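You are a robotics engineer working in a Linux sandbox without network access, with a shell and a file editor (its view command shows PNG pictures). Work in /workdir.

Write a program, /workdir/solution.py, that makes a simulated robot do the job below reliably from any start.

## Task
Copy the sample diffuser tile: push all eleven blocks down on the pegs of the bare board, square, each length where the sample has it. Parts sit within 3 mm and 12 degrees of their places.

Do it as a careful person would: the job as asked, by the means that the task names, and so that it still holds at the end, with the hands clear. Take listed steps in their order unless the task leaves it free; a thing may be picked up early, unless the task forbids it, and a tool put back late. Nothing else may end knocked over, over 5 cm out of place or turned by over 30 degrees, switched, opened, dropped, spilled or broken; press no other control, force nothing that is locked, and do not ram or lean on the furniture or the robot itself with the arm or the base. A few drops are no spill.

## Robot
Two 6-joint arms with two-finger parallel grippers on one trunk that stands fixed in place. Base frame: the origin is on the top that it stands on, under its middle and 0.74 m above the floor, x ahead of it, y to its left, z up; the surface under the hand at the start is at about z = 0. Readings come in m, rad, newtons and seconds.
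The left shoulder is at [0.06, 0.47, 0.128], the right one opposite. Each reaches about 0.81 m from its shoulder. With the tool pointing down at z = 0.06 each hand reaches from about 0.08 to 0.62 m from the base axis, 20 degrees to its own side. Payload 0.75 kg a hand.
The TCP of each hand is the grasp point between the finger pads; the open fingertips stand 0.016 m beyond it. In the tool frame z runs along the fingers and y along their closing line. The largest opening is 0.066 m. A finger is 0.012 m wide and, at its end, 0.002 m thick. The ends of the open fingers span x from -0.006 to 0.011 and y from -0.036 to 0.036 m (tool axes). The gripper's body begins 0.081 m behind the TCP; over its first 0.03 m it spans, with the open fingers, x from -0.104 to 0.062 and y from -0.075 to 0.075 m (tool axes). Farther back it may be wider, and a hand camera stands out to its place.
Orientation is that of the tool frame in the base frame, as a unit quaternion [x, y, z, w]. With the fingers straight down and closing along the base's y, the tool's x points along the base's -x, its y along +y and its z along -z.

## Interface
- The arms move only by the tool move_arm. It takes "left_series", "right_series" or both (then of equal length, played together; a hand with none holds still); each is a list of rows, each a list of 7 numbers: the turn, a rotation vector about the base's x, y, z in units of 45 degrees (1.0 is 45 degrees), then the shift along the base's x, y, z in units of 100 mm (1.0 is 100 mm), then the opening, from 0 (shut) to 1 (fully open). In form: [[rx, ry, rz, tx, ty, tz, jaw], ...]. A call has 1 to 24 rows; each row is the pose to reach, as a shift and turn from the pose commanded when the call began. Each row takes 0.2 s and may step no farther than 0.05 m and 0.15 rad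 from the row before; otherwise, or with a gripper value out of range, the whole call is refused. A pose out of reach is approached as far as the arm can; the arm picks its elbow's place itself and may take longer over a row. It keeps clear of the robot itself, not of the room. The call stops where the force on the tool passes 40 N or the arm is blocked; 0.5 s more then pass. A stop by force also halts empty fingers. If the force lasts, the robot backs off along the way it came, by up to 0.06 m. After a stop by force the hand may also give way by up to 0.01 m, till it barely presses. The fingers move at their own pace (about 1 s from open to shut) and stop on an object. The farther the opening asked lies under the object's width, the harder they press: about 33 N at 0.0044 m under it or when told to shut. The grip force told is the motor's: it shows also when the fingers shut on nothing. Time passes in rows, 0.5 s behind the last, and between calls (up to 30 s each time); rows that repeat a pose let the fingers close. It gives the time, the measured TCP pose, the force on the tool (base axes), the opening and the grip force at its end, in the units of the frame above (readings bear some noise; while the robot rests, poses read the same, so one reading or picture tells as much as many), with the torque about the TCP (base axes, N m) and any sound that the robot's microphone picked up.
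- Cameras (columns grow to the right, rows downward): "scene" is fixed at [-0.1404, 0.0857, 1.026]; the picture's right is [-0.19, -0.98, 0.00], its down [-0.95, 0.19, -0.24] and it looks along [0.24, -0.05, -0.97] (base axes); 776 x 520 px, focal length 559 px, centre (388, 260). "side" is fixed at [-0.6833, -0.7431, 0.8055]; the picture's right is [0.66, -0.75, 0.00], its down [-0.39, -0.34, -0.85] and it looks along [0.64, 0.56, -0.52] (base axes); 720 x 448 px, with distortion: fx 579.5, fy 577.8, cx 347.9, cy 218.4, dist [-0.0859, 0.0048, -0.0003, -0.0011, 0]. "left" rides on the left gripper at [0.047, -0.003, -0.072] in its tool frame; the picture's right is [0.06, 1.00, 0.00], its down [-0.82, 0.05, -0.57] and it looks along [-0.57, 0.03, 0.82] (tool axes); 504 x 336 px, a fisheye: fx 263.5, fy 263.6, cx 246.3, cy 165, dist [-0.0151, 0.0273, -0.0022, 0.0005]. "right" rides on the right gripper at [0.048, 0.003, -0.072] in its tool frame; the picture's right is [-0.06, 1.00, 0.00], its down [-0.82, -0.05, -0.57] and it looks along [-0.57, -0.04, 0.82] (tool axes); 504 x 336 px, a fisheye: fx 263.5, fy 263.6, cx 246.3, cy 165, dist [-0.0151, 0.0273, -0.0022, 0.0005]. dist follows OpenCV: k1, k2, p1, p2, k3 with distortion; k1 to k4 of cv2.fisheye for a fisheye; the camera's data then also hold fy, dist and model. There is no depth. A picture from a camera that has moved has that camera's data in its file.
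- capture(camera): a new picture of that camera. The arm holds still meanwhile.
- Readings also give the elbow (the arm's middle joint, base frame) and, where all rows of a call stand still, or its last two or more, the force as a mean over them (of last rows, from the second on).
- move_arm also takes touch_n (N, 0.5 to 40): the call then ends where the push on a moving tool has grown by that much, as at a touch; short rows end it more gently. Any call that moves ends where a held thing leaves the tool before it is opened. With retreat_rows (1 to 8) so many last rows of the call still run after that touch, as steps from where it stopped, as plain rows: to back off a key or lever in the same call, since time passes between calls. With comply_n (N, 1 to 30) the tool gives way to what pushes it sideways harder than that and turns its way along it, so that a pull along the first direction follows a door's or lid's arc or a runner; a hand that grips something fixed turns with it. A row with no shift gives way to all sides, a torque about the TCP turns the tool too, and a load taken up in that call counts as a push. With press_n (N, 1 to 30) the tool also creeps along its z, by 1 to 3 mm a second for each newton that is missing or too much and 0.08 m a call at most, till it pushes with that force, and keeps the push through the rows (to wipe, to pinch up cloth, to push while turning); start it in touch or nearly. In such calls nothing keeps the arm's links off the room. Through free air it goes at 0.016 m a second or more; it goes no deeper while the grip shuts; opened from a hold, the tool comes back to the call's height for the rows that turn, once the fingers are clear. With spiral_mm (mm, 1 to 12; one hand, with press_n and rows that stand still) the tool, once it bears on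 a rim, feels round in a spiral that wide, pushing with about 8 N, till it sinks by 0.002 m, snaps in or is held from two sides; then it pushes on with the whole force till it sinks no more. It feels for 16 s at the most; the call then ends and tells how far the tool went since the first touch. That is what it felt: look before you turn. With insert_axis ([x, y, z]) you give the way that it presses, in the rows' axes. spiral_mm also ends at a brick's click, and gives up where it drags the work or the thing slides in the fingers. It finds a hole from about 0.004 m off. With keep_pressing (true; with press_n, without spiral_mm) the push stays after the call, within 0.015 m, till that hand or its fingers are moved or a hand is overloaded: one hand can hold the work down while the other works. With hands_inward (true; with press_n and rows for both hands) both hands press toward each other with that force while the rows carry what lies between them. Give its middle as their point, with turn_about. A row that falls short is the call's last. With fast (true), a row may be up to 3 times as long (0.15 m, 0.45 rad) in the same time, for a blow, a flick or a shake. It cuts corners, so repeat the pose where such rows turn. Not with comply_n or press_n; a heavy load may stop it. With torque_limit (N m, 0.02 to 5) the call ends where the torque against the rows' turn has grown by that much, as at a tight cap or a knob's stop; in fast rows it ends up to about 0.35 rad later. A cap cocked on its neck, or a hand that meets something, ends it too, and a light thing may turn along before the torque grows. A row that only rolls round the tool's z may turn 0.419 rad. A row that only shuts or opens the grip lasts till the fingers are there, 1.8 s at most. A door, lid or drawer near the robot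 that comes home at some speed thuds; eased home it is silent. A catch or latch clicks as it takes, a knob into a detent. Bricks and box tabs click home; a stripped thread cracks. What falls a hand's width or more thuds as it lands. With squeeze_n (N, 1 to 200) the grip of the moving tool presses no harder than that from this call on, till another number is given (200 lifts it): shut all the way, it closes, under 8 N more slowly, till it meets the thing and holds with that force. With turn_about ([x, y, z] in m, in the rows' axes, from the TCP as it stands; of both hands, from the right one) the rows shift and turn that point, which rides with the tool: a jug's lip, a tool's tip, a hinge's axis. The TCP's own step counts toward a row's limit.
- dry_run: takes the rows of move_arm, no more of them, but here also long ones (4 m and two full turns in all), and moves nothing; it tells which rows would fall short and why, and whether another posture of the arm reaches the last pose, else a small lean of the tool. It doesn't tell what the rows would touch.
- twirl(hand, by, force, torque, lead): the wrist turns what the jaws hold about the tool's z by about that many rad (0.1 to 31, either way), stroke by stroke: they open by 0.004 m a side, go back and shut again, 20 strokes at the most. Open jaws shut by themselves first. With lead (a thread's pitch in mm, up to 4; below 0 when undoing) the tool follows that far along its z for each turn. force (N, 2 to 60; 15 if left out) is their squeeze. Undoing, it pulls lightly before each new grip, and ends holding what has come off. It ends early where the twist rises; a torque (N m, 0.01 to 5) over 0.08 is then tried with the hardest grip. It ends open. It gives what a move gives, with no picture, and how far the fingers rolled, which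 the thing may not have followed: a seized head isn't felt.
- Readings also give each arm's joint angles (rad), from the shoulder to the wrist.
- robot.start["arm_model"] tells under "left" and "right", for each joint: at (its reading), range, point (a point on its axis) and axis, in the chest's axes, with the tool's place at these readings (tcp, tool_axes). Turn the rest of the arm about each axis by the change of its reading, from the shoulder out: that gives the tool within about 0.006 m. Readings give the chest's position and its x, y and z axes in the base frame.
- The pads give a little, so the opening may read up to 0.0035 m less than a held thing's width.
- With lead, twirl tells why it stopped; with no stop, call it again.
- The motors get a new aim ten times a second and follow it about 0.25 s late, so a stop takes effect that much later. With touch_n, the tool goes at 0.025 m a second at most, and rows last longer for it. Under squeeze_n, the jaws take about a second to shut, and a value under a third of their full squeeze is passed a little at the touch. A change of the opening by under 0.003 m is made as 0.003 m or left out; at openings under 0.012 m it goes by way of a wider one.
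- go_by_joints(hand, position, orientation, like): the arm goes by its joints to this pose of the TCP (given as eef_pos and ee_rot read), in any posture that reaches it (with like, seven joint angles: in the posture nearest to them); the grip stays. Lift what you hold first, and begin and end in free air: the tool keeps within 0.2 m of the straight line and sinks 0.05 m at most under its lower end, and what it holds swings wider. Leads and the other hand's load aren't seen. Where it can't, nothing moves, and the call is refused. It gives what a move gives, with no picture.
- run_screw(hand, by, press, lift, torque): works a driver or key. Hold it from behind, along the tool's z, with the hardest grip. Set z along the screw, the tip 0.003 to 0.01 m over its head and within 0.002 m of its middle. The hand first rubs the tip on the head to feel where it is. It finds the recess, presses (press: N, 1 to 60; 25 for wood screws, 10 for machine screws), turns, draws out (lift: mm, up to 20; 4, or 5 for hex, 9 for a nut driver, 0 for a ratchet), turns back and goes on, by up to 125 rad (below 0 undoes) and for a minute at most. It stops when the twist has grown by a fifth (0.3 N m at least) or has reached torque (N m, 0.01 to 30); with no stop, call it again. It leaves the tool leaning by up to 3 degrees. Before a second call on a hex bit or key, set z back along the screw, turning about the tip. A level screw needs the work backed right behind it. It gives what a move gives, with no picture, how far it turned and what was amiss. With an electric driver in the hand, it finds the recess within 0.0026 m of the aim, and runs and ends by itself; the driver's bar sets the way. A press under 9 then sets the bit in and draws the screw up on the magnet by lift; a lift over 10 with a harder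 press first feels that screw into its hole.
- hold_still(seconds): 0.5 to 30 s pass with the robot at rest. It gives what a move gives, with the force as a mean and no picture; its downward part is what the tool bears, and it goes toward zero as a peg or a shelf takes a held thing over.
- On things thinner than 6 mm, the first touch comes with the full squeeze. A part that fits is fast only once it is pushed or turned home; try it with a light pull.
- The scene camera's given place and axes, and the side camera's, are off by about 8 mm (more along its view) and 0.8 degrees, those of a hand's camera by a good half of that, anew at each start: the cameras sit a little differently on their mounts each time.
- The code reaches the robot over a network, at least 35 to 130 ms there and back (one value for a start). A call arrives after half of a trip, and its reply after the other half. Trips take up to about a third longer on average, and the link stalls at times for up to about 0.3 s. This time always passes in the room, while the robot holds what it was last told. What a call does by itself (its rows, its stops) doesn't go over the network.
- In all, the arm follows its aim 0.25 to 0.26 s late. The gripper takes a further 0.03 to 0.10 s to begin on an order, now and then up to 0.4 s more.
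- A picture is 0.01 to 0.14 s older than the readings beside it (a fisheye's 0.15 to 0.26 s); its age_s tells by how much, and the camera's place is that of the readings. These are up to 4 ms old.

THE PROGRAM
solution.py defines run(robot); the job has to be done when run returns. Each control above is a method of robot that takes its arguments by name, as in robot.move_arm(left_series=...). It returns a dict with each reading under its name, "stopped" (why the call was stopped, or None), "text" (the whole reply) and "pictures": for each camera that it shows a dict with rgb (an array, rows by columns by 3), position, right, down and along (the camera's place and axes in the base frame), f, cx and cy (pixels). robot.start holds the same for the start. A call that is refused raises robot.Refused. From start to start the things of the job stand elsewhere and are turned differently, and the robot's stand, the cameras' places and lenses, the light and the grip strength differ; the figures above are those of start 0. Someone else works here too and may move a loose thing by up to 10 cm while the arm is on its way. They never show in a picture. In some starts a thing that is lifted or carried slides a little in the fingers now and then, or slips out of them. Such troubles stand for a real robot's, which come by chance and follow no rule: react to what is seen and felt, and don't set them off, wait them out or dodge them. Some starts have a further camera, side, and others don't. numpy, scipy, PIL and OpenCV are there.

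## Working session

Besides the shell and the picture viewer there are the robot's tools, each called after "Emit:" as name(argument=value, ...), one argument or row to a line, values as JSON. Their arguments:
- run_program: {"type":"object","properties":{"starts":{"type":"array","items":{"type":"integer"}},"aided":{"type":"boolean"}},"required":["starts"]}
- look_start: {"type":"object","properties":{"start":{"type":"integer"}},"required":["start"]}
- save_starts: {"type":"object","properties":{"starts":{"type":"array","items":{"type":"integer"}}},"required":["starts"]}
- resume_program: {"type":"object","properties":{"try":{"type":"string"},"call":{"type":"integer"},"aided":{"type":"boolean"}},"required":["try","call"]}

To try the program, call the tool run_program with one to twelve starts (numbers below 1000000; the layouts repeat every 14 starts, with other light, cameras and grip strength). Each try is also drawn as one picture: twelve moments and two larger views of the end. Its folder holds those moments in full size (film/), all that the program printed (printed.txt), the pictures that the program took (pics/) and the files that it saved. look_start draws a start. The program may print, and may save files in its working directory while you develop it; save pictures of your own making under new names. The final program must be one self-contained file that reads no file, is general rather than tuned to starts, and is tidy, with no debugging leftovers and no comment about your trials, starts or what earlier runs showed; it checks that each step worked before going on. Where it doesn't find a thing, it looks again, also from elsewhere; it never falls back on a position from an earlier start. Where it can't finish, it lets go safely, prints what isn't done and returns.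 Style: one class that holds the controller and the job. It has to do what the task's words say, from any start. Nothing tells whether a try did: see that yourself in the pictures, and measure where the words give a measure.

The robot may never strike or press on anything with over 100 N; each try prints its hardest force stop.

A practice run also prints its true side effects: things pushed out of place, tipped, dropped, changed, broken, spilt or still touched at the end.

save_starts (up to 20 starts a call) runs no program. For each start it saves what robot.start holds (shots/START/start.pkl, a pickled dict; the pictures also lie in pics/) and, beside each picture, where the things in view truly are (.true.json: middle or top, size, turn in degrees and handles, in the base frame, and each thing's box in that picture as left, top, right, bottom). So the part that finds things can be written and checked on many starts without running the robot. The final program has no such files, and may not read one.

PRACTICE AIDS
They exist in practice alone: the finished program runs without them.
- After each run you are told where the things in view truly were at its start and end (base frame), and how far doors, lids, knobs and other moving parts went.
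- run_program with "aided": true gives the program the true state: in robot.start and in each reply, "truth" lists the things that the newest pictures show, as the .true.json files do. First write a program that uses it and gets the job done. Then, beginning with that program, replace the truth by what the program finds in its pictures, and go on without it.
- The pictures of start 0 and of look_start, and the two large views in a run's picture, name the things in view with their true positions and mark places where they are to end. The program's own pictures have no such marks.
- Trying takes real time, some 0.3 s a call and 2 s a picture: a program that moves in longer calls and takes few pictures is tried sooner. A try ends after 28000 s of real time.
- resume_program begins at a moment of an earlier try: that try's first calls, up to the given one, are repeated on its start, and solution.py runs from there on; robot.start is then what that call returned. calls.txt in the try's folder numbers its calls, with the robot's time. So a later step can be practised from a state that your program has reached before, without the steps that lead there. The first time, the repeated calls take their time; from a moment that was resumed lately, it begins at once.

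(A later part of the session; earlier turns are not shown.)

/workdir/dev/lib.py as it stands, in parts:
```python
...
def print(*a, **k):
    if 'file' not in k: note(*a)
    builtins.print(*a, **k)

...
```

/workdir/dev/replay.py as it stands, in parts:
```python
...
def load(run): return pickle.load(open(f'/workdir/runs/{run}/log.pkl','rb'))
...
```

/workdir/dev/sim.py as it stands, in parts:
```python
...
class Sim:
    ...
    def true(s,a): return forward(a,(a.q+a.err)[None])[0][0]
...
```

```bash
cd /workdir; cat src/d_look.py
```

```text
    # ---------------------------------------------------------------------------------------- looking

    def capture(self, camera):
        return self.robot.capture(camera=camera)['pictures'][camera]

    def locate(self, view, doubt, reaches, slide):
        """Fit the camera and the map to a picture; if they match badly, begin again from the best slide."""
        tile, bodies = self.tile(), self.tile() + self.loose
        groups = [([body], middle(body), spread(0.0002, yaw=1)) for body in tile[1:]]
        groups += [([body], middle(body), spread(0.003, 0.003 * body.tumbled, 4 * body.tumbled, 4))
                   for body in self.loose]
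        groups += [(tile, middle(self.board), spread(0.001, yaw=0.4)), (None, view.T[:3, 3], doubt)]
        before, camera, best = [body.T for body in bodies], view.T, None
        for wide in (False, True):
            for body, T in zip(bodies, before):
                body.T = T
            view.T = camera
            if wide:
                view.T = invert(best_slide(view, bodies, slide)) @ camera
            edges = fit(view, bodies, groups, (16, 10, 6, 3, 2) if wide else reaches)
            if best is None or share(edges.found) > share(best[0].found) + 0.05:
                best = edges, view.T, [(body.T, body.seen) for body in bodies]
            if share(edges.found) > 0.85:
                break
        view.edges, view.T, results = best
        view.match = share(view.edges.found)
        view.tile_match = share(view.edges.found[view.edges.owner < len(tile)])
        for body, old, (new, body.seen) in zip(bodies, before, results):
            body.T = new if view.match > 0.45 and (body.seen > 0.55 or body in tile) else old
        for cell, body in self.seated.items():
            body.T = on_table(*apply(self.board.T, CELLS)[cell, :2], yaw_of(body.T)) @ pose(PLATE[2] * UP)

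    def hand_view(self, arm):
        """A hand camera's view, without the fingers."""
        picture = self.capture(arm.name)
        if arm.mount is None:
            arm.mount = calibrate_mount([picture, self.robot.start['pictures'][arm.name]], arm.told_mount,
                                        arm.opening)
        view = make_view(picture, self.tool(arm) @ arm.mount, arm.white)
        arm.white = view.white
        for side in (1, -1):
            line = finger_line(arm.opening, side, np.arange(0, len(FINGER) - 0.9, 0.25))
            cover(view, project(picture, apply(invert(arm.mount), line)))
        return view

    def look(self, arm):
        """Take a hand picture. It corrects the hand's pose, the map and the hold on the block."""
        whole = self.hand_view(arm)
        view = Record(**vars(whole))
        if arm.held:
            arm.held.T = self.tool(arm) @ arm.grip
            spots = pixels(view, apply(arm.held.T, outline(arm.held, view, 8)[0]))
            cover(view, cv2.convexHull(np.float32(spots))[:, 0])
        moved = np.linalg.norm(arm.q - arm.sightings[-1][0]) if arm.sightings else 1
        doubt = min(1, 0.15 + 2 * moved) * spread(0.01, 0.008, 2.5, 2.5)
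        self.locate(view, doubt, (16, 10, 6, 3, 2) if moved > 0.1 else (6, 3, 2), 0.02 if arm.sightings else 0.06)
        view.q = arm.q
        if view.match > 0.45:
            self.note_sighting(arm, view)
        if arm.held:
            self.measure_hold(arm, whole)
        return view

    def note_sighting(self, arm, view):
        true = inverse(arm, (view.T @ invert(arm.mount))[None], view.q)[0][0]
        arm.sightings = [old for old in arm.sightings if np.linalg.norm(old[0] - view.q) > 0.1]
        arm.sightings.append((view.q, true - view.q))

    def measure_hold(self, arm, view):
        """Find how the held block sits between the pads, also after it has slid or swung."""
        view.T, to_tool = arm.mount, invert(self.tool(arm))
        behind = [Record(**{**vars(other), 'T': to_tool @ other.T}) for other in self.tile() + self.loose]
        body, before = block(arm.held.kind, None), between_pads(arm.grip)
        freedom = np.r_[0.002, 0.0004, 0.002, np.array([0.5, 3, 0.5]) * DEGREE]

        def refit(start, others, reaches):
            body.T = start
            fit(view, others + [body], [([body], PAD * UP, freedom)], reaches)
            moved = np.linalg.norm(corners(body) - corners(block(body.kind, before)), axis=1).mean()
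            return Record(merit=body.seen - 6 * min(moved, 0.03), seen=body.seen, grip=body.T)

        best = refit(before, behind, (5, 3, 2))
        if best.seen < 0.8:
            slides = grid([-0.005, 0, 0.005], [0], np.arange(-0.008, 0.017, 0.004), [0],
                          np.arange(-30, 31, 10) * DEGREE, [0]).reshape(-1, 6)
            other = max((refit(start, [], (10, 5, 2)) for start in shifted(before, slides, PAD * UP)),
                        key=lambda result: result.merit)
            other = refit(between_pads(other.grip), behind, (5, 3, 2))
            best = other if other.merit > best.merit + 0.05 else best
        arm.held.seen, arm.grip = best.seen, best.grip if best.seen > 0.5 else before

    def overviews(self):
        """Views of the whole table: the scene camera's with the arms out of the way, then each hand's."""
        self.make_way()
        view = make_view(self.capture('scene'), self.scene.T, self.scene.white)
        self.scene.white = view.white
        yield view
        for arm in self.arms:
            self.make_way(arm)
            self.travel(arm, pose((0.2, 0.12 * arm.side, 0.27)) @ DOWN)
            yield self.hand_view(arm)

    def take_stock(self, view):
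        """Strike blocks off the map where a picture shows bare table, and add those that it shows anew."""
        self.loose = [body for body in self.loose if body.tumbled or rim_votes(view, body, 0.006).mean() > -0.3]
        self.add_flat(view, False, 0.8)
        if self.pattern:
            self.add_flat(view, True, 0.8)
            for kind in self.lacking():
                body = find_tumbled(view, kind, self.bodies())
                if body and body.seen > 0.8:
                    self.add(view, body)
            self.add_flat(view, True, 0.65)
        self.add_flat(view, False, 0.6)

    def add_flat(self, view, lying, needed):
        """Add lacking blocks that stand or lie on the table, if so much of their outline is seen."""
        found = []
        for kind in self.lacking():
            size = (LENGTH[kind], SIDE, SIDE) if lying else (SIDE, SIDE, LENGTH[kind])
            attitudes = QUARTERS[:1 + (LENGTH[kind] < SIDE)] @ laid(kind) if lying else QUARTERS[:1]
            found += [(score, block(kind, T @ attitude)) for score, T in footprints(view, kind, size, self.bodies(), 6)
                      for attitude in attitudes if score > 0.7]
        for _, body in sorted(found, key=lambda pair: -pair[0]):
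            if body.kind in self.lacking() and vacant(middle(body), self.bodies(), 0.014):
                fit(view, self.tile() + self.loose + [body], [([body], middle(body), spread(0.004, yaw=15))],
                    (8, 4, 2, 2))
                if body.seen > needed and rim_votes(view, body, 0.005).mean() > 0.3:
                    self.add(view, body)

    def add(self, view, body):
        body.doubtful = np.linalg.norm(middle(body) - view.T[:3, 3]) > 0.25
        body.hole_unknown = not standing(body)
        self.loose.append(body)

    def lacking(self):
        """The lengths of which fewer blocks are known than the sample has."""
        known = [body.kind for body in self.loose + list(self.seated.values()) + [arm.held for arm in self.arms]
                 if body]
        return [kind for kind in LENGTH if known.count(kind) < list(self.pattern.values()).count(kind)
                or not self.pattern]

    def search(self):
        """Look from close by for blocks that are lacking: on the board, then all over the table."""
        for station, arm in itertools.product((None, *STATIONS), self.arms[::-1]):
            if self.lacking():
                self.take_stock(self.view_from(arm, *station) if station else self.view_board(arm))

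    def view_from(self, arm, x, y, yaw):
        """A hand's view from above a place on its own side."""
        self.make_way(arm)
        self.travel(arm, pose((x, y * arm.side, 0.24), yaw * arm.side * DEGREE * UP) @ DOWN)
        return self.look(arm)

    def view_board(self, arm):
        """A hand's view of the board and, behind it, of the sample."""
        self.make_way(arm)
        self.travel(arm, pose(self.board.T[:3, 3] + (-0.01, 0.03 * arm.side, 0.2), (0, 12 * DEGREE, 0)) @ DOWN)
        view = self.look(arm)
        if view.match < 0.45:
            raise RuntimeError('the hand does not see the board')
        return view

    def map_scenery(self, view):
        """Map the sign and the carton if this view shows them. Tells whether both are known."""
        self.sign = self.sign or find_sign(view, [body.kind for body in self.sample[1:]], [self.board] + self.sample)
        self.carton = self.carton or [box('card', np.add(CARTON, 0.02), T) for score, T
                                      in footprints(view, 'card', CARTON, self.bodies(), 1, 0.005) if score > 0.6]
        self.loose = [body for body in self.loose if vacant(middle(body), self.scenery(), 0.01)]
        return self.sign and self.carton

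    def survey(self):
        """Map the board, the blocks and the things about them, and read the sample."""
        for overview in self.overviews():
            score, T = footprints(overview, 'beige', PLATE, [], 1, 0.003)[0]
            if score > 0.6:
                break
        else:
            raise RuntimeError('the bare board is not to be seen')
        self.board, self.loose, self.sign, self.carton = box('beige', PLATE, T), [], [], []
        fit(overview, [self.board], [([self.board], middle(self.board), spread(0.005, yaw=5))])
        self.sample = find_sample(overview, [self.board])
        self.map_scenery(overview)
        self.take_stock(overview)

        self.board.pegs = list(range(len(CELLS)))
        views, shade = [], np.zeros(len(CELLS))
        for arm in self.arms:
            views.append(self.view_board(arm))
            shade += peg_shade(views[-1], self.board)
        self.board.pegs.remove(shade.argmin())
        self.centre_map(views, overview)
        self.make_way()
        any(map(self.map_scenery, itertools.chain(views, map(self.hand_view, self.arms))))

        for view in [overview] + views:
            fit(view, self.sample, [(None, middle(self.sample[0]), spread(0.005, 0.002, 0.3, 2))])
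        kinds = [body.kind for body in read_tile([overview] + views, self.sample[0].T)[1][1:]]
        if LENGTH[kinds[shade.argmin()]] > LENGTH[kinds[::-1][shade.argmin()]]:
            kinds.reverse()
        self.pattern = {cell: kinds[cell] for cell in self.board.pegs}

    def centre_map(self, views, overview):
        """Shift the map, which the scene camera drew, to where the hands place it on average."""
        errors = [gap(forward(arm, view.q[None])[0][0], view.T @ invert(arm.mount))[:3]
                  for arm, view in zip(self.arms, views)]
        shift = pose(np.mean(errors, 0) * (1, 1, 0))
        for thing in self.bodies() + views + [overview, self.scene]:
            thing.T = shift @ thing.T
        for arm, view in zip(self.arms, views):
            self.note_sighting(arm, view)

    def find_board(self, view):
        """Fit the map to an overview; if the board has been moved, find it again. Tells if it is seen."""
        camera, tile, results = view.T, self.tile(), []
        self.locate(view, spread(0.005, 0.005, 0.5, 0.5), (8, 4, 2), 0.02)
        if view.tile_match > 0.7:
            return True
        view.T, yaw = camera, yaw_of(self.board.T)
        for _, T in [(0, self.board.T)] + footprints(view, 'kit', PLATE, self.scenery(), 2, 0.004):
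            self.move_tile(on_table(*T[:2, 3], yaw + wrapped(yaw_of(T) - yaw)))
            self.move_tile(best_slide(view, tile, 0.036, 25) @ self.board.T)
            edges = fit(view, tile, [(tile, middle(self.board), spread(0.01, yaw=8))])
            results.append((share(edges.found), self.board.T))
        match, T = max(results, key=lambda pair: pair[0])
        self.move_tile(T)
        return match > 0.55

    def move_tile(self, T):
        motion = T @ invert(self.board.T)
        for body in self.tile():
            body.T = motion @ body.T
```

```bash
cd /workdir; head -c 29000 src/e_work.py
```

```text
    # --------------------------------------------------------------------------------------- planning

    def rate(self, arm, poses, others, margin, lift):
        """What speaks against each tool pose; infinite if it is out of reach or too near to something."""
        q, reached = inverse(arm, poses)
        high, reached_high = inverse(arm, raised(poses, lift), q)
        points = apply(poses, gripper_points(OPENING))
        tight, roomy = ((points[..., 2] - relief(others, wide)(points)).min(1) for wide in (margin, margin + 0.008))
        own = np.minimum(*[room(arm, raised(poses, height), gripper_points(OPENING)) for height in (0, lift)])
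        tries = sum(strides(gap(poses, T)) < 0.8 for T in arm.tried)
        cost = (4 * np.maximum(0.8 - np.minimum(q[:, 2], high[:, 2]), 0) + 100 * np.maximum(0.05 - own, 0)
                + 200 * np.clip(0.008 - roomy, 0, 0.01) + 0.2 * np.abs(q[:, 5]) + 3 * tries)
        return np.where(reached & reached_high & (tight > 0.002) & (own > 0.005) & (tries < 3), cost, np.inf)

    def others(self, body):
        return [other for other in self.bodies() if other is not body]

    def moves(self, body, targets, pitches, margin):
        """For each target pose of a block, the ways to get it there, cheapest first."""
        lift = max([LENGTH[other.kind] for other in self.seated.values()] + [0.03]) + 0.02
        ways = [[] for _ in targets]
        for arm, (pitch, cost) in itertools.product(self.arms, pitches):
            holds = hold_on(body.kind, pitch)
            picks = self.rate(arm, body.T @ holds, self.others(body), 0.005, 0.07)
            if np.isfinite(picks).any():
                places = self.rate(arm, (targets[:, None] @ holds).reshape(-1, 4, 4), self.others(body), margin, lift)
                costs = cost + picks[:, None] + places.reshape(-1, 1, 4)
                for n, i, j in np.argwhere(np.isfinite(costs)):
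                    ways[n].append(Record(cost=costs[n, i, j], arm=arm, block=body, hold=holds[i], cell=None,
                                          target=targets[n] @ holds[j] @ invert(holds[i])))
        return [sorted(options, key=lambda move: move.cost) for options in ways]

    def open_places(self, body, lying):
        """Poses for a block on open table, and how little they suit."""
        spots = grid(np.arange(0.06, 0.42, 0.03), np.arange(-0.48, 0.49, 0.03), [0]).reshape(-1, 3)
        out = np.min([np.hypot(*(spots - arm.points[0])[:, :2].T) for arm in self.arms], 0)
        reach = 0.04 + lying * LENGTH[body.kind] / 2
        costs = (30 * np.maximum(0.27 - out, 0) + 5 * np.hypot(*(spots - body.T[:3, 3])[:, :2].T)
                 + sum(~vacant(spots, self.others(body), reach + more) for more in (0.015, 0.03)))
        usable = np.flatnonzero(vacant(spots, self.others(body), reach) & (out > 0.2))
        usable = usable[costs[usable].argsort()[:60]]
        yaws = np.arange(0, 2 * np.pi if lying else np.pi / 2, np.pi / 4)
        places = pose(spots[usable, None], np.outer(yaws, UP)).reshape(-1, 4, 4)
        return places @ laid(body.kind) if lying else places, np.repeat(costs[usable], len(yaws))

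    def table_moves(self, body, lying, pitches):
        """The best way to each open place, cheapest first."""
        places, costs = self.open_places(body, lying)
        ways = self.moves(body, places, pitches, 0.01)
        return [ways[n][0] for n in sorted(np.flatnonzero(list(map(len, ways))),
                                           key=lambda n: costs[n] + ways[n][0].cost)]

    def open_cells(self, kind):
        return [cell for cell in self.pattern if self.pattern[cell] == kind and cell not in self.seated]

    def seatings(self, body):
        """For each cell that lacks such a block, the ways to seat it there."""
        cells = self.open_cells(body.kind)
        pitches = ALONG if standing(body) and not body.inverted else ()
        ways = self.moves(body, self.board.T @ pose(CELLS[cells]), pitches, 0.001)
        for cell, options in zip(cells, ways):
            for move in options:
                move.cell = cell
        return ways

    def turnings(self, body):
        """Ways to stand a lying block up, or to lay one down that stands on its head."""
        return self.table_moves(body, body.inverted, ASLANT) if body.inverted or not standing(body) else []

    def possible(self, move):
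        """Whether the robot agrees that it can make the whole move, even a little nearer to its shoulder."""
        self.make_way(move.arm)
        arm, margin = move.arm, 0.012 if move.cell is None else 0.002
        pick, place = (pose(margin * UP * -0.5 + margin * (arm.points[0] - T[:3, 3]) * (1, 1, 0)
                            / np.hypot(*(arm.points[0] - T[:3, 3])[:2])) @ T @ move.hold
                       for T in (move.block.T, move.target))
        load = apply(invert(move.hold) @ invert(move.block.T), corners(move.block))
        try:
            path = self.readings_for(arm, np.concatenate([self.route(arm, self.tool(arm), pick, without=move.block),
                                                          self.route(arm, pick, place, load, move.block)]))
        except RuntimeError:
            return False
        lowest = int(np.linalg.norm(forward(arm, path)[0][:, :3, 3] - pick[:3, 3], axis=1).argmin())
        path = path[np.unique(np.r_[np.linspace(0, len(path) - 1, 23).round().astype(int), lowest])]
        return 'fall short' not in self.robot.dry_run(**self.rows(arm, path + arm.friction[:, 0]))['text']

    def proposals(self, blocks):
        """Moves that seat one of these blocks, then those that turn one, then those that make either possible."""
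        ways = [self.seatings(body) for body in blocks]
        for _ in range(60):
            costs = np.array([[options[0].cost if options else 99 for options in row] for row in ways])
            i, j = min(zip(*linear_sum_assignment(costs)), key=lambda pair: costs[pair])
            if ways[i][j]:
                yield ways[i][j].pop(0)
        for body in blocks:
            yield from self.turnings(body)[:20]
        for body in blocks:
            for other in sorted(self.loose, key=lambda other: np.linalg.norm(middle(other) - middle(body)))[:4]:
                moves = self.table_moves(other, not standing(other), ALONG if standing(other) else ACROSS)
                for move in moves[:100 if other is body else 5]:
                    here, other.T = other.T, move.target
                    helps = any(map(self.possible, sum((ways[:2] for ways in self.seatings(body)), [])
                                    + self.turnings(body)[:4]))
                    other.T = here
                    if helps:
                        yield move

    def next_move(self):
        """The best move for a block of the shortest length that is still to be seated."""
        kind = next(filter(self.open_cells, LENGTH))
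        blocks = [body for body in self.loose if body.kind == kind]
        if not blocks:
            raise RuntimeError(f'no {kind} block is to be seen')
        for move in filter(self.possible, self.proposals(blocks)):
            return move
        raise RuntimeError(f'no {kind} block can be brought to its place')

    # ---------------------------------------------------------------------------------------- the job

    def check_block(self, view, body):
        """Make sure that a block is as the map has it, with its hole away from the hand."""
        if body.seen < (0.8 if body.doubtful else 0.55):
            self.loose.remove(body)
            self.take_stock(view)
            raise RuntimeError(f'the {body.kind} block is not as it was')
        if not body.inverted and hole_shade(view, body) > 0.2:
            body.inverted = True
            settle(body, body.T)
            raise RuntimeError(f'the {body.kind} block is the wrong way round')

    def check_tile(self, view):
        """Make sure that no seated block stands turned or perched. One that does counts as loose again."""
        tile = self.tile()
        seen = [body.seen for body in tile]
        for index, (cell, body) in enumerate(self.seated.items(), 1):
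            free = all(LENGTH[other.kind] <= LENGTH[body.kind] for other, _ in self.neighbours(cell, 1.2))
            suspect = seen[index] < 0.7 or abs(wrapped(yaw_of(body.T) - yaw_of(self.board.T))) > 5 * DEGREE
            if free and suspect and (view.edges.owner == index).sum() > 40:
                trials = [block(body.kind, body.T @ pose(rise * UP, yaw * DEGREE * UP))
                          for rise in (0, PEG_HEIGHT) for yaw in (0, 22, 45, 68)]
                for trial in trials:
                    fit(view, tile[:index] + tile[index + 1:] + self.loose + [trial],
                        [([trial], middle(trial), spread(0.001, 0.002, 1, 10))])
                best = max(trials, key=lambda trial: trial.seen)
                perched = best.T[2, 3] > PLATE[2] + 0.004 and best.seen > seen[index] + 0.2
                if best.seen > 0.75 and (perched or abs(wrapped(yaw_of(best.T) - yaw_of(self.board.T))) > 5 * DEGREE):
                    del self.seated[cell]
                    self.board.pegs.append(cell)
                    self.loose.append(best)
                    raise RuntimeError(f'a {body.kind} block is not square and down')

    def neighbours(self, cell, reach):
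        """The seated blocks within so many widths of a cell, and the way to each."""
        return [(body, (CELLS[other] - CELLS[cell])[:2]) for other, body in self.seated.items()
                if other != cell and np.linalg.norm(CELLS[other] - CELLS[cell]) < reach * SIDE]

    def find_hole(self, arm, body):
        """Look at one end of a lying block, to learn which end is drilled."""
        body.hole_unknown, options = False, []
        for end, turn in itertools.product((body.T, other_end(body)), (-0.7, 0, 0.7)):
            x, y = end[:2, 2] / np.hypot(*end[:2, 2])
            place = apply(end, [LENGTH[body.kind] * UP])[0] + (0.07 * x, 0.07 * y, 0.1)
            T = pose(place, (np.arctan2(-y, -x) + turn) * UP) @ DOWN
            options.append((self.rate(arm, T[None], self.bodies(), 0.01, 0)[0] + abs(turn) - 5 * end[2, 2], end, T))
        cost, end, T = min(options, key=lambda option: option[0])
        if np.isfinite(cost):
            body.T = end
            self.travel(arm, T)
            self.check_block(self.look(arm), body)

    def pick(self, arm, body, hold):
        """Grip a block, with the tool at the given pose in the block's frame."""
        arm.jaw = OPENING / FULL_OPENING
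        arm.tried.append(body.T @ hold)
        self.travel(arm, raised(body.T @ hold, 0.07))
        for _ in range(8):
            self.check_block(self.look(arm), body)
            goal = body.T @ hold
            error = gap(self.tool(arm), goal)
            off, tilt = np.linalg.norm(error[:2]), np.linalg.norm(error[3:])
            if off < 0.002 and abs(error[2]) < 0.0015 and tilt < 1.5 * DEGREE:
                break
            if error[2] < 0.006:
                self.nudge(arm, goal, goal[:3, 3], spread(0.001, 0.0007, 0.7, 0.7))
            else:
                ready = error[2] < 0.04 and off < 0.005 and tilt < 4 * DEGREE
                self.glide(arm, raised(goal, 0 if ready else 0.03))
        if off > 0.005 or abs(error[2]) > 0.004:
            raise RuntimeError(f'the hand does not get round the {body.kind} block')
        self.set_opening(arm, 0)
        if abs(arm.opening - SIDE) > 0.004:
            self.set_opening(arm, OPENING)
            body.doubtful = True
            raise RuntimeError(f'the grip on the {body.kind} block failed')
        self.loose.remove(body)
        arm.held, arm.grip = body, between_pads(invert(self.tool(arm)) @ body.T)

    def let_go(self, arm):
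        """Open the fingers and draw them up, off the block."""
        arm.held = None
        self.set_opening(arm, OPENING)
        self.glide(arm, raised(self.tool(arm), 0.05))

    def put_down(self, arm, target):
        """Set the held block on the table."""
        body = arm.held
        arm.tried.append(target @ invert(arm.grip))
        self.travel(arm, raised(target, 0.035) @ invert(arm.grip))
        for height in (0.01, -0.005):
            self.look(arm)
            self.follow(arm, self.readings_for(arm, (raised(target, height) @ invert(arm.grip))[None]), height > 0)
        self.loose.append(body)
        settle(body, target)
        body.doubtful, body.tumbled = True, False
        self.let_go(arm)
        self.look(arm)

    def put_aside(self, arm):
        """Set the held block on open table, standing if its hold allows that."""
        arm.held.T, options = self.tool(arm) @ arm.grip, []
        for lying in (False, True):
            places, costs = self.open_places(arm.held, lying)
            places = (places[:, None] @ QUARTERS).reshape(-1, 4, 4)
            poses = places @ invert(arm.grip)
            costs = np.repeat(costs, 4) + 10 * lying + self.rate(arm, poses, self.bodies(), 0.01, 0.05)
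            options += zip(costs + np.linalg.norm(gap(poses, self.tool(arm))[:, 3:], axis=1), places)
        cost, target = min(options, key=lambda pair: pair[0], default=(np.inf, None))
        if np.isinf(cost):
            raise RuntimeError('there is no room to put the block down')
        self.put_down(arm, target)

    def offset(self, arm, cell):
        """The held block's place and tilt, and its turn from square, as seen from a cell."""
        T = invert(self.board.T @ pose(CELLS[cell])) @ self.tool(arm) @ arm.grip
        return Record(place=T[:2, 3], height=T[2, 3], tilt=np.linalg.norm(T[:2, 2]), yaw=wrapped(yaw_of(T)), T=T)

    def sight(self, arm, cell):
        """The offset after a new look."""
        view = self.look(arm)
        if view.tile_match < 0.55:
            raise RuntimeError('the board is not where it was')
        self.check_tile(view)
        now = self.offset(arm, cell)
        if arm.held.seen < 0.35 or now.tilt > 12 * DEGREE:
            raise RuntimeError('the block has shifted in the fingers')
        return now

    def steer(self, arm, cell, height, place=(0, 0), free=True):
        """Move the held block's foot to this height and place over a cell, upright and square."""
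        now = self.offset(arm, cell)
        goal = self.board.T @ pose(CELLS[cell] + (*place, height), (yaw_of(now.T) - now.yaw) * UP)
        foot = (self.tool(arm) @ arm.grip)[:3, 3]
        self.nudge(arm, goal @ invert(arm.grip), foot, spread(0.0004, 0.001, 0.6, 0.3), free)

    def lower(self, arm, cell):
        """Bring the held block down past the tops of its neighbours and of its peg, lined up above each."""
        near = [(LENGTH[body.kind], way) for body, way in self.neighbours(cell, 1.6)]
        push = 0
        for slack in np.linspace(1, 2, 60):
            now = self.sight(arm, cell)
            if now.height < PEG_HEIGHT - 0.003:
                return now
            gate = max([top for top, _ in near if top < now.height + 0.002] + [PEG_HEIGHT])
            step = 0.014 if any(top > gate for top, _ in near) else 0.06
            sides = np.array([np.sign(way) for top, way in near if top >= gate > PEG_HEIGHT] + [(0, 0)])
            place = -0.001 * (sides.max(0) + sides.min(0))
            above, off = now.height - gate, np.linalg.norm(now.place - place)
            square = abs(now.yaw) < 1.1 * slack * DEGREE and now.tilt < 2 * slack * DEGREE
            if above > 0.006:
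                push = 0
                self.steer(arm, cell, max(now.height - step, gate + 0.003), place)
            elif push < 0.012 and (above < -0.0015 or square and off < (0.0012 if push else 0.002)):
                push += 0.005
                self.steer(arm, cell, gate - push, place, False)
            else:
                push = 0
                self.steer(arm, cell, gate + 0.003, place)
        raise RuntimeError('the block does not find its peg')

    def press_home(self, arm, cell):
        """Push the held block down on its peg till it stands on the board."""
        for _ in range(3):
            now = self.lower(arm, cell)
            for push in (0.012, 0.02):
                if np.linalg.norm(now.place) < 0.003:
                    self.steer(arm, cell, -push, now.place, False)
                    now = self.sight(arm, cell)
                    if now.height < 0.001 and np.linalg.norm(now.place) < 0.003:
                        return self.reset_aim(arm)
            self.steer(arm, cell, PEG_HEIGHT + 0.003, now.place)
        raise RuntimeError('the block does not go down on its peg')

    def seat(self, arm, cell, target):
        """Put the held block on a cell's peg, square, and see that it stays down when it is let go."""
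        body = arm.held
        top = max([LENGTH[other.kind] for other in self.seated.values()] + [PEG_HEIGHT])
        arm.tried.append(target @ invert(arm.grip))
        self.travel(arm, raised(target, top + CLEARANCE + SLIDE) @ invert(arm.grip))
        self.press_home(arm, cell)
        for _ in range(3):
            if abs(self.offset(arm, cell).yaw) < 0.8 * DEGREE:
                break
            self.steer(arm, cell, 0, self.offset(arm, cell).place, False)
            self.look(arm)
        body.T = self.tool(arm) @ arm.grip
        self.seated[cell] = body
        self.board.pegs.remove(cell)
        self.let_go(arm)
        self.check_tile(self.look(arm))

    def clear_hands(self):
        """Take the hands from where they start, over the things, to where they hide nothing."""
        for arm in self.arms:
            self.reset_aim(arm)
            here = self.tool(arm)
            way = [pose((0.24, here[1, 3] + 0.03 * arm.side, 0.25)) @ DOWN, rest_pose(arm)]
            lifted = raised(here, max(0.245 - here[2, 3], 0))
            self.glide(arm, *[lifted] * int(inverse(arm, lifted[None])[1][0]), *way)

    def lift_hands(self):
        """Lift the hands off whatever is under them."""
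        for arm in self.arms:
            here = self.tool(arm)
            if here[2, 3] < 0.15:
                self.glide(arm, raised(here, 0.05))

    def empty_hands(self):
        for arm in self.arms:
            if arm.held:
                self.put_aside(arm)

    def recover(self):
        """Bring the map up to date and put down what a hand still holds."""
        self.lift_hands()
        for view in self.overviews():
            if self.find_board(view):
                self.take_stock(view)
                return self.empty_hands()
        raise RuntimeError('the board is not to be seen')

    def advance(self):
        """Move one block: onto its peg if that can be done, else a stage nearer to that."""
        move = self.next_move()
        if move.block.hole_unknown:
            return self.find_hole(move.arm, move.block)
        self.pick(move.arm, move.block, move.hold)
        if move.cell is None:
            self.put_down(move.arm, move.target)
        else:
            self.seat(move.arm, move.cell, move.target)

    def attempt(self, *steps):
        """Take steps until one fails. Returns whether all of them worked."""
        try:
            for step in steps:
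                step()
        except (RuntimeError, self.robot.Refused) as trouble:
            print('Trouble:', trouble)
            return False
        return True

    def build(self):
        self.attempt(self.clear_hands)
        if not any(self.attempt(self.survey, self.search) for _ in range(3)):
            print('Not done: the board and the sample could not be made out.')
        else:
            failures = 0
            for _ in range(80):
                if len(self.seated) < len(self.pattern) and failures < 8:
                    worked = self.attempt(*[self.recover, self.search] * (failures > 0), self.advance)
                    failures = 0 if worked else failures + 1
            for kind in filter(self.open_cells, LENGTH):
                print(f'Not done: {len(self.open_cells(kind))} {kind} still to be seated.')
        any(self.attempt(self.lift_hands, self.empty_hands, self.make_way) for _ in range(3))


def run(robot):
    TileBuilder(robot).build()
```

```bash
cd /workdir; cat dev/dbg.py dev/dbg2.py; cat dev/replay.py; cat dev/t42.py; cat dev/brief.sh; cat dev/check.py; ls runs | tail -30; ls shots | wc -l
```

```text
# ======================================================================= development only
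import copy, pickle, time, traceback
np.set_printoptions(precision=2, suppress=True, linewidth=220)
U = np.array([1e3, 1e3, 1e3, 57.3, 57.3, 57.3])
TRACE = open('trace.txt', 'w')
def note(*a):
    print(*a, file=TRACE, flush=True)

class Proxy:
    def __init__(s, robot):
        s.r = robot; s.start = robot.start; s.Refused = robot.Refused; s.log = [('start', {}, robot.start)]; s.n = 0
        s.truth = robot.start.get('truth')
    def __getattr__(s, name):
        def call(**kw):
            try:
                rep = getattr(s.r, name)(**kw)
            except s.r.Refused as e:
                note('REFUSED', name, e); raise
            s.n += 1
            s.log.append((name, kw, rep))
            if rep.get('truth'): s.truth = rep['truth']
            if rep.get('stopped'): note(s.n, 'STOPPED', rep['stopped'])
            extra = [l for l in rep['text'].split('\n') if not l.startswith(('clock', 'left_', 'right_', 'chest', 'taken', 'stops so far', 'stopped in', 'truth')) and 'joints allow' not in l and 'every row is in reach' not in l]
            if extra: note(s.n, name, [x[:150] for x in extra])
            return rep
        return call

def true_bodies(truth):
    B = []
    for t in truth:
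        if 'board' in t['name']:
            B.insert(0, box('beige', PLATE, on_table(*t['centre'][:2], wrapped(np.radians(t['yaw'] + 90), np.pi))))
        if 'block' in t['name'] and t['tilt'] < 5:
            kind = [k for k, l in LENGTH.items() if abs(l - t['size'][2]) < .002]
            if kind: B.append(block(kind[0], on_table(*t['centre'][:2], np.radians(t['yaw']))))
    return B

def draw(view, bodies, scale=2):
    im = cv2.resize(view.picture['rgb'][..., ::-1], None, fx=scale, fy=scale, interpolation=cv2.INTER_CUBIC)
    if not bodies: return im
    bodies = [Record(**{**vars(b), 'kind': 'beige' if b.kind == 'card' else b.kind}) for b in bodies]
    v = Record(**vars(view)); e = fit(v, bodies, [(None, v.T[:3, 3], spread())], (2,))
    for p, f in zip(e.spots, e.found):
        cv2.circle(im, tuple(int(x) for x in np.round(((p + .5) * scale - .5) * 16)), 16, (0, 255, 0) if f else (0, 0, 255), -1, cv2.LINE_AA, 4)
    return im

def plain(x):
    if isinstance(x, Record): return {'_r': {k: plain(v) for k, v in vars(x).items() if k != 'tag'}}
    if isinstance(x, dict): return {k: plain(v) for k, v in x.items()}
    if isinstance(x, list): return [plain(v) for v in x]
    return x

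def unplain(x):
    if isinstance(x, dict) and '_r' in x: return Record(tag=object(), **{k: unplain(v) for k, v in x['_r'].items()})
    if isinstance(x, dict): return {k: unplain(v) for k, v in x.items()}
    if isinstance(x, list): return [unplain(v) for v in x]
    return x

import os
START = int(os.getcwd().split('start')[-1]) if 'start' in os.getcwd() else -1
FORCE = []
DROPS = eval(open('/workdir/dev/drops.txt').read()).get(START, []) if os.path.exists('/workdir/dev/drops.txt') else []
RNG = np.random.default_rng(abs(START))
class Dev(TileBuilder):
    states = {}
    def state(s): return copy.deepcopy(plain({k: v for k, v in vars(s).items() if k not in ('robot', 'cell', 'whole')}))
    def look(s, arm):
        s.states[s.robot.n + 1] = s.state()
        t = time.process_time(); v = super().look(arm); t = time.process_time() - t
        E = gap(s.tool(arm), forward(arm, arm.q[None])[0][0]) * U
        txt = ''
        if arm.held and getattr(s, 'cell', None) is not None:
            o = s.offset(arm, s.cell)
            txt = 'off %s z %.1f tilt %.1f yaw %.1f | held %.2f foot %s' % (o.place * 1e3, o.height * 1e3, o.tilt * 57.3, o.yaw * 57.3, arm.held.seen, arm.grip[:3, 3] * 1e3)
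        elif arm.held: txt = 'held %.2f foot %s low %.1f' % (arm.held.seen, arm.grip[:3, 3] * 1e3, corners(block(arm.held.kind, s.tool(arm) @ arm.grip))[:, 2].min() * 1e3)
        elif getattr(s, 'aimed', None):
            b, h = s.aimed; txt = 'pick err %s seen %.2f hole %.2f' % (gap(s.tool(arm), b.T @ h) * U, b.seen, hole_shade(v, b))
        note(s.robot.n, arm.name[0], 'm %.2f/%d b%.2f' % (v.match, len(v.edges.found), v.tile_match), 'E', E.round(1), txt, 'F', arm.force.round(), '%.1fs' % t)
        im = draw(v, s.tile() + s.loose)
        if arm.held:
            v2 = Record(**vars(v)); v2.T = s.tool(arm) @ arm.mount
            for p in pixels(v2, apply(s.tool(arm) @ arm.grip, outline(arm.held, v2, 4)[0])):
                cv2.circle(im, tuple(int(x) for x in np.round(((p + .5) * 2 - .5) * 16)), 16, (255, 0, 255), -1, cv2.LINE_AA, 4)
        cv2.imwrite('f%03d.jpg' % s.robot.n, im)
        return v
    def steer(s, arm, cell, height, place=(0, 0), free=True):
        note('    steer %.1f %.1f z %.1f' % (place[0] * 1e3, place[1] * 1e3, height * 1e3)); super().steer(arm, cell, height, place, free)
    def take_stock(s, view):
        super().take_stock(view)
        note(s.robot.n, 'stock', [(b.kind[:2] + '-' * (not standing(b)) + '*' * b.tumbled, *(middle(b) * 1e3).round().astype(int).tolist()) for b in s.loose])
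        cv2.imwrite('s%03d.jpg' % s.robot.n, draw(view, s.bodies()))
    def survey(s):
        super().survey()
        note('pattern', ' '.join(s.pattern.get(c, '-')[:2] for c in range(12)), 'scenery', len(s.scenery()), 'carton', [b.T[:2, 3] * 1e3 for b in s.carton], 'mounts', [(a.mount - a.told_mount)[:3, 3] * 1e3 for a in s.arms])
    def next_move(s):
        for kind in list(FORCE):
            if next(filter(s.open_cells, LENGTH)) == kind and len(s.open_cells(kind)) == 1:
                FORCE.remove(kind); [b for b in s.loose if b.kind == kind][0].inverted = True
        t = time.process_time(); m = super().next_move(); c = m.cell
        note('== move', m.arm.name, m.block.kind, m.block.T[:2, 3] * 1e3, 'cell', c, 'cost %.1f' % m.cost, 'pitch %.0f' % np.degrees(np.arccos(-m.hold[2, 2])), '%.1fs' % (time.process_time() - t))
        if c is None: note('   target', m.target[:3, 3] * 1e3, 'axis', m.target[:3, 2])
        return m
    def pick(s, arm, body, hold):
        s.aimed = (body, hold); s.cell = None
        try: super().pick(arm, body, hold)
        finally: s.aimed = None
        note(s.robot.n, 'gripped', arm.opening, s.robot.log[-1][2][arm.name + '_grip_force'])
    def seat(s, arm, cell, *a):
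        if len(s.seated) in DROPS:
            DROPS.remove(len(s.seated)); top = max([LENGTH[o.kind] for o in s.seated.values()] + [PEG_HEIGHT])
            T = shifted(raised(a[0], top + 0.035), np.r_[RNG.uniform(-.035, .035, 2), 0, RNG.uniform(-.25, .25, 3)])
            s.travel(arm, T @ invert(arm.grip)); arm.held = None; s.set_opening(arm, OPENING)
            raise RuntimeError('dropped on purpose')
        s.cell = cell
        try: super().seat(arm, cell, *a)
        finally: s.cell = None
        note(s.robot.n, 'seated', cell, 'seen %.2f' % s.seated[cell].seen, 'friction', arm.friction.T.ravel() * 1e3)

import builtins
def print(*a, **k):
    if 'file' not in k: note(*a)
    builtins.print(*a, **k)

def run(robot):
    r = Proxy(robot); j = Dev(r)
    try:
        j.build(); r.capture(camera='scene')
    except Exception:
        note(traceback.format_exc()); builtins.print(traceback.format_exc()[-600:])
    finally:
        pickle.dump(dict(log=r.log, states=j.states, end=j.state()), open('log.pkl', 'wb'))
"""replay.py RUNGLOB [every] : redo logged looks with the present code"""
import sys,glob,pickle,os
sys.path.insert(0,'/workdir/dev')
from lib import *
class Fake:
    class Refused(Exception): pass
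    def __init__(s,D,n): s.start=D['log'][0][2]; s.rep=D['log'][n][2]
    def capture(s,camera): return s.rep
def restore(D,n,cls=TileBuilder):
    j=cls.__new__(cls); st=unplain(D['states'][n]); st.pop('aimed',None)
    vars(j).update(st); j.robot=Fake(D,n)
    for a in j.arms:
        for k,v in dict(tried=[]).items():
            if not hasattr(a,k): setattr(a,k,v)
    arm=[a for a in j.arms if a.name==D['log'][n][1]['camera']][0]
    return j,arm
def load(run): return pickle.load(open(f'/workdir/runs/{run}/log.pkl','rb'))
def one(run,every):
    D=load(run); out=[]
    for n in sorted(D['states'])[2::every]:
        if n>=len(D['log']): continue
        j,arm=restore(D,n); v=j.look(arm)
        out.append((run,n,v.match,v.tile_match,int((v.edges.owner<len(j.tile())).sum()),invert(j.board.T)@v.T,arm.held.seen if arm.held else -1,None if not arm.held else arm.grip.copy()))
    return out
if __name__=='__main__':
    from multiprocessing import Pool
    cv2.setNumThreads(1)
    runs=[os.path.basename(p) for p in sorted(glob.glob('/workdir/runs/'+sys.argv[1]))]
    with Pool(2) as p: R=sum(p.starmap(one,[(r,int(sys.argv[2])) for r in runs]),[])
    pickle.dump(R,open('/workdir/tmp/%s.pkl'%sys.argv[3],'wb'))
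    m=np.array([r[2:5] for r in R]); print(len(R),'match',np.percentile(m[:,0],[0,1,5,25,50]),'tile',np.percentile(m[m[:,2]>60,1],[0,1,5,25,50]))
from replay import *
C=pickle.load(open('../tmp/cases.pkl','rb'))
def one(s):
    pic,tr=C[s]
    v=make_view(pic,camera_pose(pic))
    score,T=footprints(v,'beige',PLATE,[],1,0.003)[0]
    board=box('beige',PLATE,T); fit(v,[board],[([board],middle(board),spread(0.005,yaw=5))])
    tile=find_sample(v,[board]); sc=tile+find_sign(v,[b.kind for b in tile[1:]],[board]+tile)
    r=footprints(v,'card',CARTON,[board]+sc,2,0.005)
    t=[t for t in tr or [] if 'carton' in t['name']]
    return s,len(sc),[(round(float(a),2),(T[:2,3]*1e3).round().tolist(),round(yaw_of(T)*57.3)) for a,T in r],t and (t[0]['centre'][1],t[0].get('box'))
from multiprocessing import Pool
cv2.setNumThreads(1)
with Pool(2) as p:
    for r in p.map(one,sorted(C)): builtins.print(*r)
#!/bin/bash
# brief.sh RUN [from to]: the trace without the routine lines
grep -v "steer\|^[0-9]* [lr] m .* off \|seated .* friction" /workdir/runs/$1/trace.txt | sed 's/ E \[[^]]*\]//; s/  */ /g; s/stopped in row/row/; s/; the commanded pose.*//' | awk '/ stock /{n=split($0,a,"\\), \\("); s=$1" stock "n":"; for(i=1;i<=n;i++) if(i==n||a[i]~/[-*]'"'"'/) s=s" "a[i]; print s; next}{print}' | sed -n "${2:-1},${3:-999}p" | cut -c1-${4:-170}
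import sys; sys.path.insert(0,'/workdir/dev')
from replay import *
PAT='teal beige brown orange beige brown - teal orange beige teal beige'.split()
for p in sorted(glob.glob('/workdir/runs/'+sys.argv[1]),key=lambda p:(p.split('_start')[0],int(p.split('start')[-1]))):
    D=load(os.path.basename(p)); tr=D['log'][-1][2].get('truth') or []; txt=open(p+'/trace.txt').read()
    res='?'
    bs=[t for t in tr if 'board' in t['name']]
    if bs:
        best=None
        for flip in (90,270):
            B=on_table(*bs[0]['centre'][:2],np.radians(bs[0]['yaw']+flip)); ok=0; worst=np.zeros(3)
            for t in tr:
                if 'block' not in t['name']: continue
                L=max(t['size']) if max(t['size'])>.04 else .03; l=apply(invert(B),[t['centre']])[0]-L/2*UP; c=np.linalg.norm(CELLS-l,axis=1).argmin(); e=l-CELLS[c]
                err=np.array([np.hypot(*e[:2])*1e3,abs(e[2])*1e3,abs(wrapped(np.radians(t['yaw']-bs[0]['yaw'])))*57.3])
                if PAT[c]!='-' and abs(LENGTH[PAT[c]]-L)<.003 and err[0]<3 and err[1]<3 and t['tilt']<5: ok+=1; worst=np.maximum(worst,err)
            if best is None or ok>best[0]: best=ok,worst
        res='%d/%d worst %s'%(best[0],sum('block' in t['name'] for t in tr),best[1].round(1))
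    F=max(np.linalg.norm(r.get(s+'_contact_force',[0])) for _,_,r in D['log'] for s in ('left','right'))
    builtins.print(os.path.basename(p),res,'calls',len(D['log']),'maxF %.0f'%F,'|',[l[13:45] for l in txt.split('\n') if l.startswith('Trouble')][:6],'CRASH' if 'Traceback' in txt else '')
021_start8
021_start9
022_start2
023_start0
023_start1
023_start13
023_start2
023_start3
023_start4
023_start5
023_start7
024_start18
024_start23
024_start25
025_start20
025_start22
025_start24
025_start26
025_start27
025_start28
025_start29
025_start30
025_start31
025_start33
025_start35
025_start39
026_start22
026_start33
026_start42
027_start3
54
```

View /workdir/start0/pics/000_scene.png

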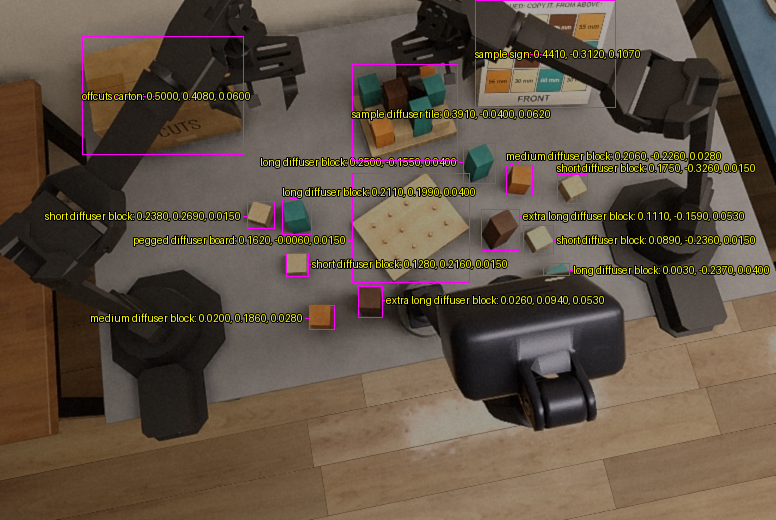

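```bash
cd /workdir; cat > dev/t48.py <<'E'
import json,glob
for s in range(0,28):
    T={}
    for f in glob.glob(f'/workdir/shots/{s}/pics/*.true.json'):
        d=json.load(open(f))
        for t in (d if isinstance(d,list) else d.get('things',d)):
            if 'carton' in t['name'] or 'sign' in t['name']: T[t['name']]=t
    print(s,[(k[:9],[round(x*1e3) for x in t['centre']],round(t['yaw']),[round(x*1e3) for x in t['size']]) for k,t in sorted(T.items())])
E
python3 dev/t48.py; cat dev/mont.py; ls runs/026_start22 | head -20; head -30 runs/026_start22/trace.txt | cut -c1-200
```

```text
0 [('offcuts c', [500, 408, 60], -86, [240, 160, 120]), ('sample si', [441, -312, 107], -100, [220, 153, 213])]
1 [('offcuts c', [500, 408, 60], -86, [240, 160, 120]), ('sample si', [395, -314, 107], -57, [220, 153, 213])]
2 [('offcuts c', [500, 458, 60], -86, [240, 160, 120]), ('sample si', [490, -141, 107], -103, [220, 153, 213])]
3 [('offcuts c', [500, 408, 60], -86, [240, 160, 120]), ('sample si', [393, -321, 107], -109, [220, 153, 213])]
4 [('offcuts c', [500, 408, 60], -86, [240, 160, 120]), ('sample si', [490, -238, 107], -61, [220, 153, 213])]
5 [('offcuts c', [500, 408, 60], -86, [240, 160, 120]), ('sample si', [456, -253, 107], -79, [220, 153, 213])]
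6 [('offcuts c', [500, 408, 60], -86, [240, 160, 120]), ('sample si', [402, -324, 107], -88, [220, 153, 213])]
7 [('offcuts c', [500, 408, 60], -86, [240, 160, 120]), ('sample si', [453, -326, 107], -99, [220, 153, 213])]
8 [('offcuts c', [500, 408, 60], -86, [240, 160, 120]), ('sample si', [346, -262, 107], -92, [220, 153, 213])]
9 [('offcuts c', [500, 408, 60], -86, [240, 160, 120]), ('sample si', [484, -237, 107], -90, [220, 153, 213])]
10 [('offcuts c', [500, 408, 60], -86, [240, 160, 120]), ('sample si', [400, -275, 107], -103, [220, 153, 213])]
11 [('offcuts c', [500, 408, 60], -86, [240, 160, 120]), ('sample si', [393, -313, 107], -128, [220, 153, 213])]
12 [('offcuts c', [500, 408, 60], -86, [240, 160, 120]), ('sample si', [410, -275, 107], -92, [220, 153, 213])]
13 [('offcuts c', [500, 458, 60], -86, [240, 160, 120]), ('sample si', [411, -281, 107], -65, [220, 153, 213])]
14 [('offcuts c', [500, 408, 60], -86, [240, 160, 120]), ('sample si', [441, -312, 107], -100, [220, 153, 213])]
15 [('offcuts c', [500, 408, 60], -86, [240, 160, 120]), ('sample si', [395, -314, 107], -57, [220, 153, 213])]
16 [('offcuts c', [500, 458, 60], -86, [240, 160, 120]), ('sample si', [490, -141, 107], -103, [220, 153, 213])]
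17 [('offcuts c', [500, 408, 60], -86, [240, 160, 120]), ('sample si', [393, -321, 107], -109, [220, 153, 213])]
18 [('offcuts c', [500, 408, 60], -86, [240, 160, 120]), ('sample si', [490, -238, 107], -61, [220, 153, 213])]
19 [('offcuts c', [500, 408, 60], -86, [240, 160, 120]), ('sample si', [456, -253, 107], -79, [220, 153, 213])]
20 [('offcuts c', [500, 408, 60], -86, [240, 160, 120]), ('sample si', [402, -324, 107], -88, [220, 153, 213])]
21 [('offcuts c', [500, 408, 60], -86, [240, 160, 120]), ('sample si', [453, -326, 107], -99, [220, 153, 213])]
22 [('offcuts c', [500, 408, 60], -86, [240, 160, 120]), ('sample si', [346, -262, 107], -92, [220, 153, 213])]
23 [('offcuts c', [500, 408, 60], -86, [240, 160, 120]), ('sample si', [484, -237, 107], -90, [220, 153, 213])]
24 [('offcuts c', [500, 408, 60], -86, [240, 160, 120]), ('sample si', [400, -275, 107], -103, [220, 153, 213])]
25 [('offcuts c', [500, 408, 60], -86, [240, 160, 120]), ('sample si', [393, -313, 107], -128, [220, 153, 213])]
26 [('offcuts c', [500, 408, 60], -86, [240, 160, 120]), ('sample si', [410, -275, 107], -92, [220, 153, 213])]
27 [('offcuts c', [500, 458, 60], -86, [240, 160, 120]), ('sample si', [411, -281, 107], -65, [220, 153, 213])]
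import sys,cv2,numpy as np,glob
run=sys.argv[1];ims=[]
for n in sys.argv[2:]:
    f=glob.glob(f'/workdir/runs/{run}/{n}.jpg')+glob.glob(f'/workdir/runs/{run}/f{n:0>3}.jpg')+glob.glob(f'/workdir/runs/{run}/s{n:0>3}.jpg')
    im=cv2.resize(cv2.imread(f[0]),(756,504),interpolation=cv2.INTER_AREA);cv2.putText(im,n,(5,22),0,.8,(0,255,255),2);ims.append(im)
if len(ims)%2: ims.append(0*ims[0])
cv2.imwrite('/workdir/tmp/m.jpg',np.vstack([np.hstack(ims[i:i+2]) for i in range(0,len(ims),2)]),[1,88])
calls.txt
f007.jpg
f010.jpg
f015.jpg
f017.jpg
f019.jpg
f028.jpg
f030.jpg
f032.jpg
f034.jpg
f036.jpg
f039.jpg
f041.jpg
f043.jpg
f045.jpg
f047.jpg
f051.jpg
f055.jpg
f057.jpg
f059.jpg
5 stock [('br', 117, 92, 52), ('te', 270, 61, 40), ('be', 9, -318, 15), ('be', 197, 258, 15), ('te', 96, -228, 40), ('te', 30, -125, 40), ('be', 133, 223, 15), ('or', 15, 110, 27), ('or', 192, -193, 2
7 l m 0.96/762 b0.95 E [-2.1  6.   6.2  1.2  2.   2.1]  F [-2.  6. -1.] 0.2s
10 r m 0.95/613 b0.96 E [-3.3  1.2  3.6 -0.8  0.4 -3.4]  F [-1. -2. -2.] 0.3s
pattern te be br or be br - te or be te be scenery 17 carton [array([535., 450.])] mounts [array([-1.23, -2.23, -2.11]), array([-7.22,  4.29,  6.6 ])]
== move left beige [199.92 259.18] cell 1 cost 2.2 pitch 0 2.1s
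15 l m 0.87/217 b0.00 E [-2.   0.6  2.7  0.4  2.   2.6] pick err [-4.34  6.75 58.59  0.98  0.37 -2.41] seen 0.99 hole -0.01 F [-0. -0.  2.] 0.1s
17 l m 0.90/198 b0.00 E [-3.   0.3  2.2  0.2  2.   2.8] pick err [ 0.93 -1.33 30.93  0.01 -0.1  -0.33] seen 1.00 hole -0.02 F [ 1. -1.  1.] 0.1s
19 l m 0.84/244 b0.00 E [-3.4  0.2  1.7  0.4  2.   2.6] pick err [-0.12 -1.1   0.27 -0.19  0.08  0.42] seen 1.00 hole 0.02 F [-0. -1.  1.] 0.2s
20 gripped 0.0352 33.0
Trouble: dropped on purpose
25 stock [('br', 120, 89, 52), ('te', 274, 58, 40), ('be', 10, -324, 15), ('te', 98, -234, 40), ('te', 31, -129, 40), ('be', 136, 223, 15), ('or', 16, 108, 28), ('or', 195, -199, 27), ('br', 193, -264
== move left beige [135.89 222.85] cell 1 cost 2.3 pitch 0 1.5s
28 l m 0.86/281 b0.50 E [-2.5  3.4  2.7  0.5  1.9  3.2] pick err [ 1.58  1.06 66.65  0.26  0.15  0.42] seen 0.99 hole -0.01 F [-0.  2. -1.] 0.1s
30 l m 0.98/244 b0.07 E [-2.   2.6  2.4  0.6  2.   3.2] pick err [-1.19 -1.   31.56  0.08  0.03  0.51] seen 1.00 hole -0.00 F [ 1. -0.  2.] 0.1s
32 l m 1.00/225 b0.00 E [-1.5  2.5  2.4  0.5  2.   3.3] pick err [-1.5   1.71 -1.48 -0.18  0.14  0.17] seen 1.00 hole -0.01 F [-0. -0.  1.] 0.1s
34 l m 1.00/232 b0.00 E [-1.4  2.3  2.2  0.4  2.   3.3] pick err [ 1.05 -0.12  2.81 -1.27 -0.59 -0.6 ] seen 1.00 hole -0.01 F [ 1. -1. -1.] 0.1s
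36 l m 0.99/228 b0.00 E [-1.6  2.3  2.1  0.6  2.   3.3] pick err [ 0.1   0.35 -0.94 -0.74 -0.1   0.09] seen 0.99 hole -0.01 F [-1. -0.  0.] 0.1s
37 gripped 0.0352 33.3
39 l m 0.97/360 b0.98 E [3.4 6.1 2.8 0.7 1.3 3.2] off [5.53 5.64] z 42.2 tilt 1.5 yaw -0.2 | held 0.91 foot [-0.11  0.21 25.07] F [-0.  3. -1.] 0.2s
    steer -0.0 -0.0 z 15.0
41 l m 0.95/352 b0.94 E [3.4 5.2 3.3 0.6 1.4 3. ] off [-3.36  1.48] z 14.5 tilt 0.6 yaw -0.5 | held 0.91 foot [-0.09  0.11 25.08] F [ 0. -0.  2.] 0.2s
    steer -0.0 -0.0 z 15.0
43 l m 0.97/342 b0.95 E [2.9 4.7 3.7 0.4 1.4 3. ] off [ 0.33 -0.04] z 12.8 tilt 0.6 yaw 0.5 | held 0.91 foot [-0.07  0.13 25.08] F [0. 1. 2.] 0.1s
    steer -0.0 -0.0 z 7.0
45 l m 0.96/319 b0.94 E [3.1 5.  2.7 0.5 1.4 3. ] off [ 0.34 -0.44] z 7.7 tilt 0.5 yaw -0.1 | held 0.96 foot [-0.11  0.21 25.11] F [ 0. -2.  0.] 0.1s
    steer 0.3 -0.4 z -12.0
47 l m 0.97/307 b0.96 E [3.1 5.4 2.8 0.5 1.4 3.1] off [ 0.37 -0.88] z -0.3 tilt 0.2 yaw -0.1 | held 0.89 foot [-0.23  0.11 24.92] F [-1.  5. 11.] 0.1s
51 l m 0.96/576 b0.96 E [3.3 5.3 3.1 0.5 1.3 2.8]  F [ 0.  1. -3.] 0.1s
51 seated 1 seen 0.92 friction [  1.95 -23.93  -5.29  -0.58  -5.21   2.6    5.02   9.92   6.21   1.31   1.49   4.37]
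== move right beige [ 188.19 -331.43] cell 11 cost 5.3 pitch 0 1.2s
```

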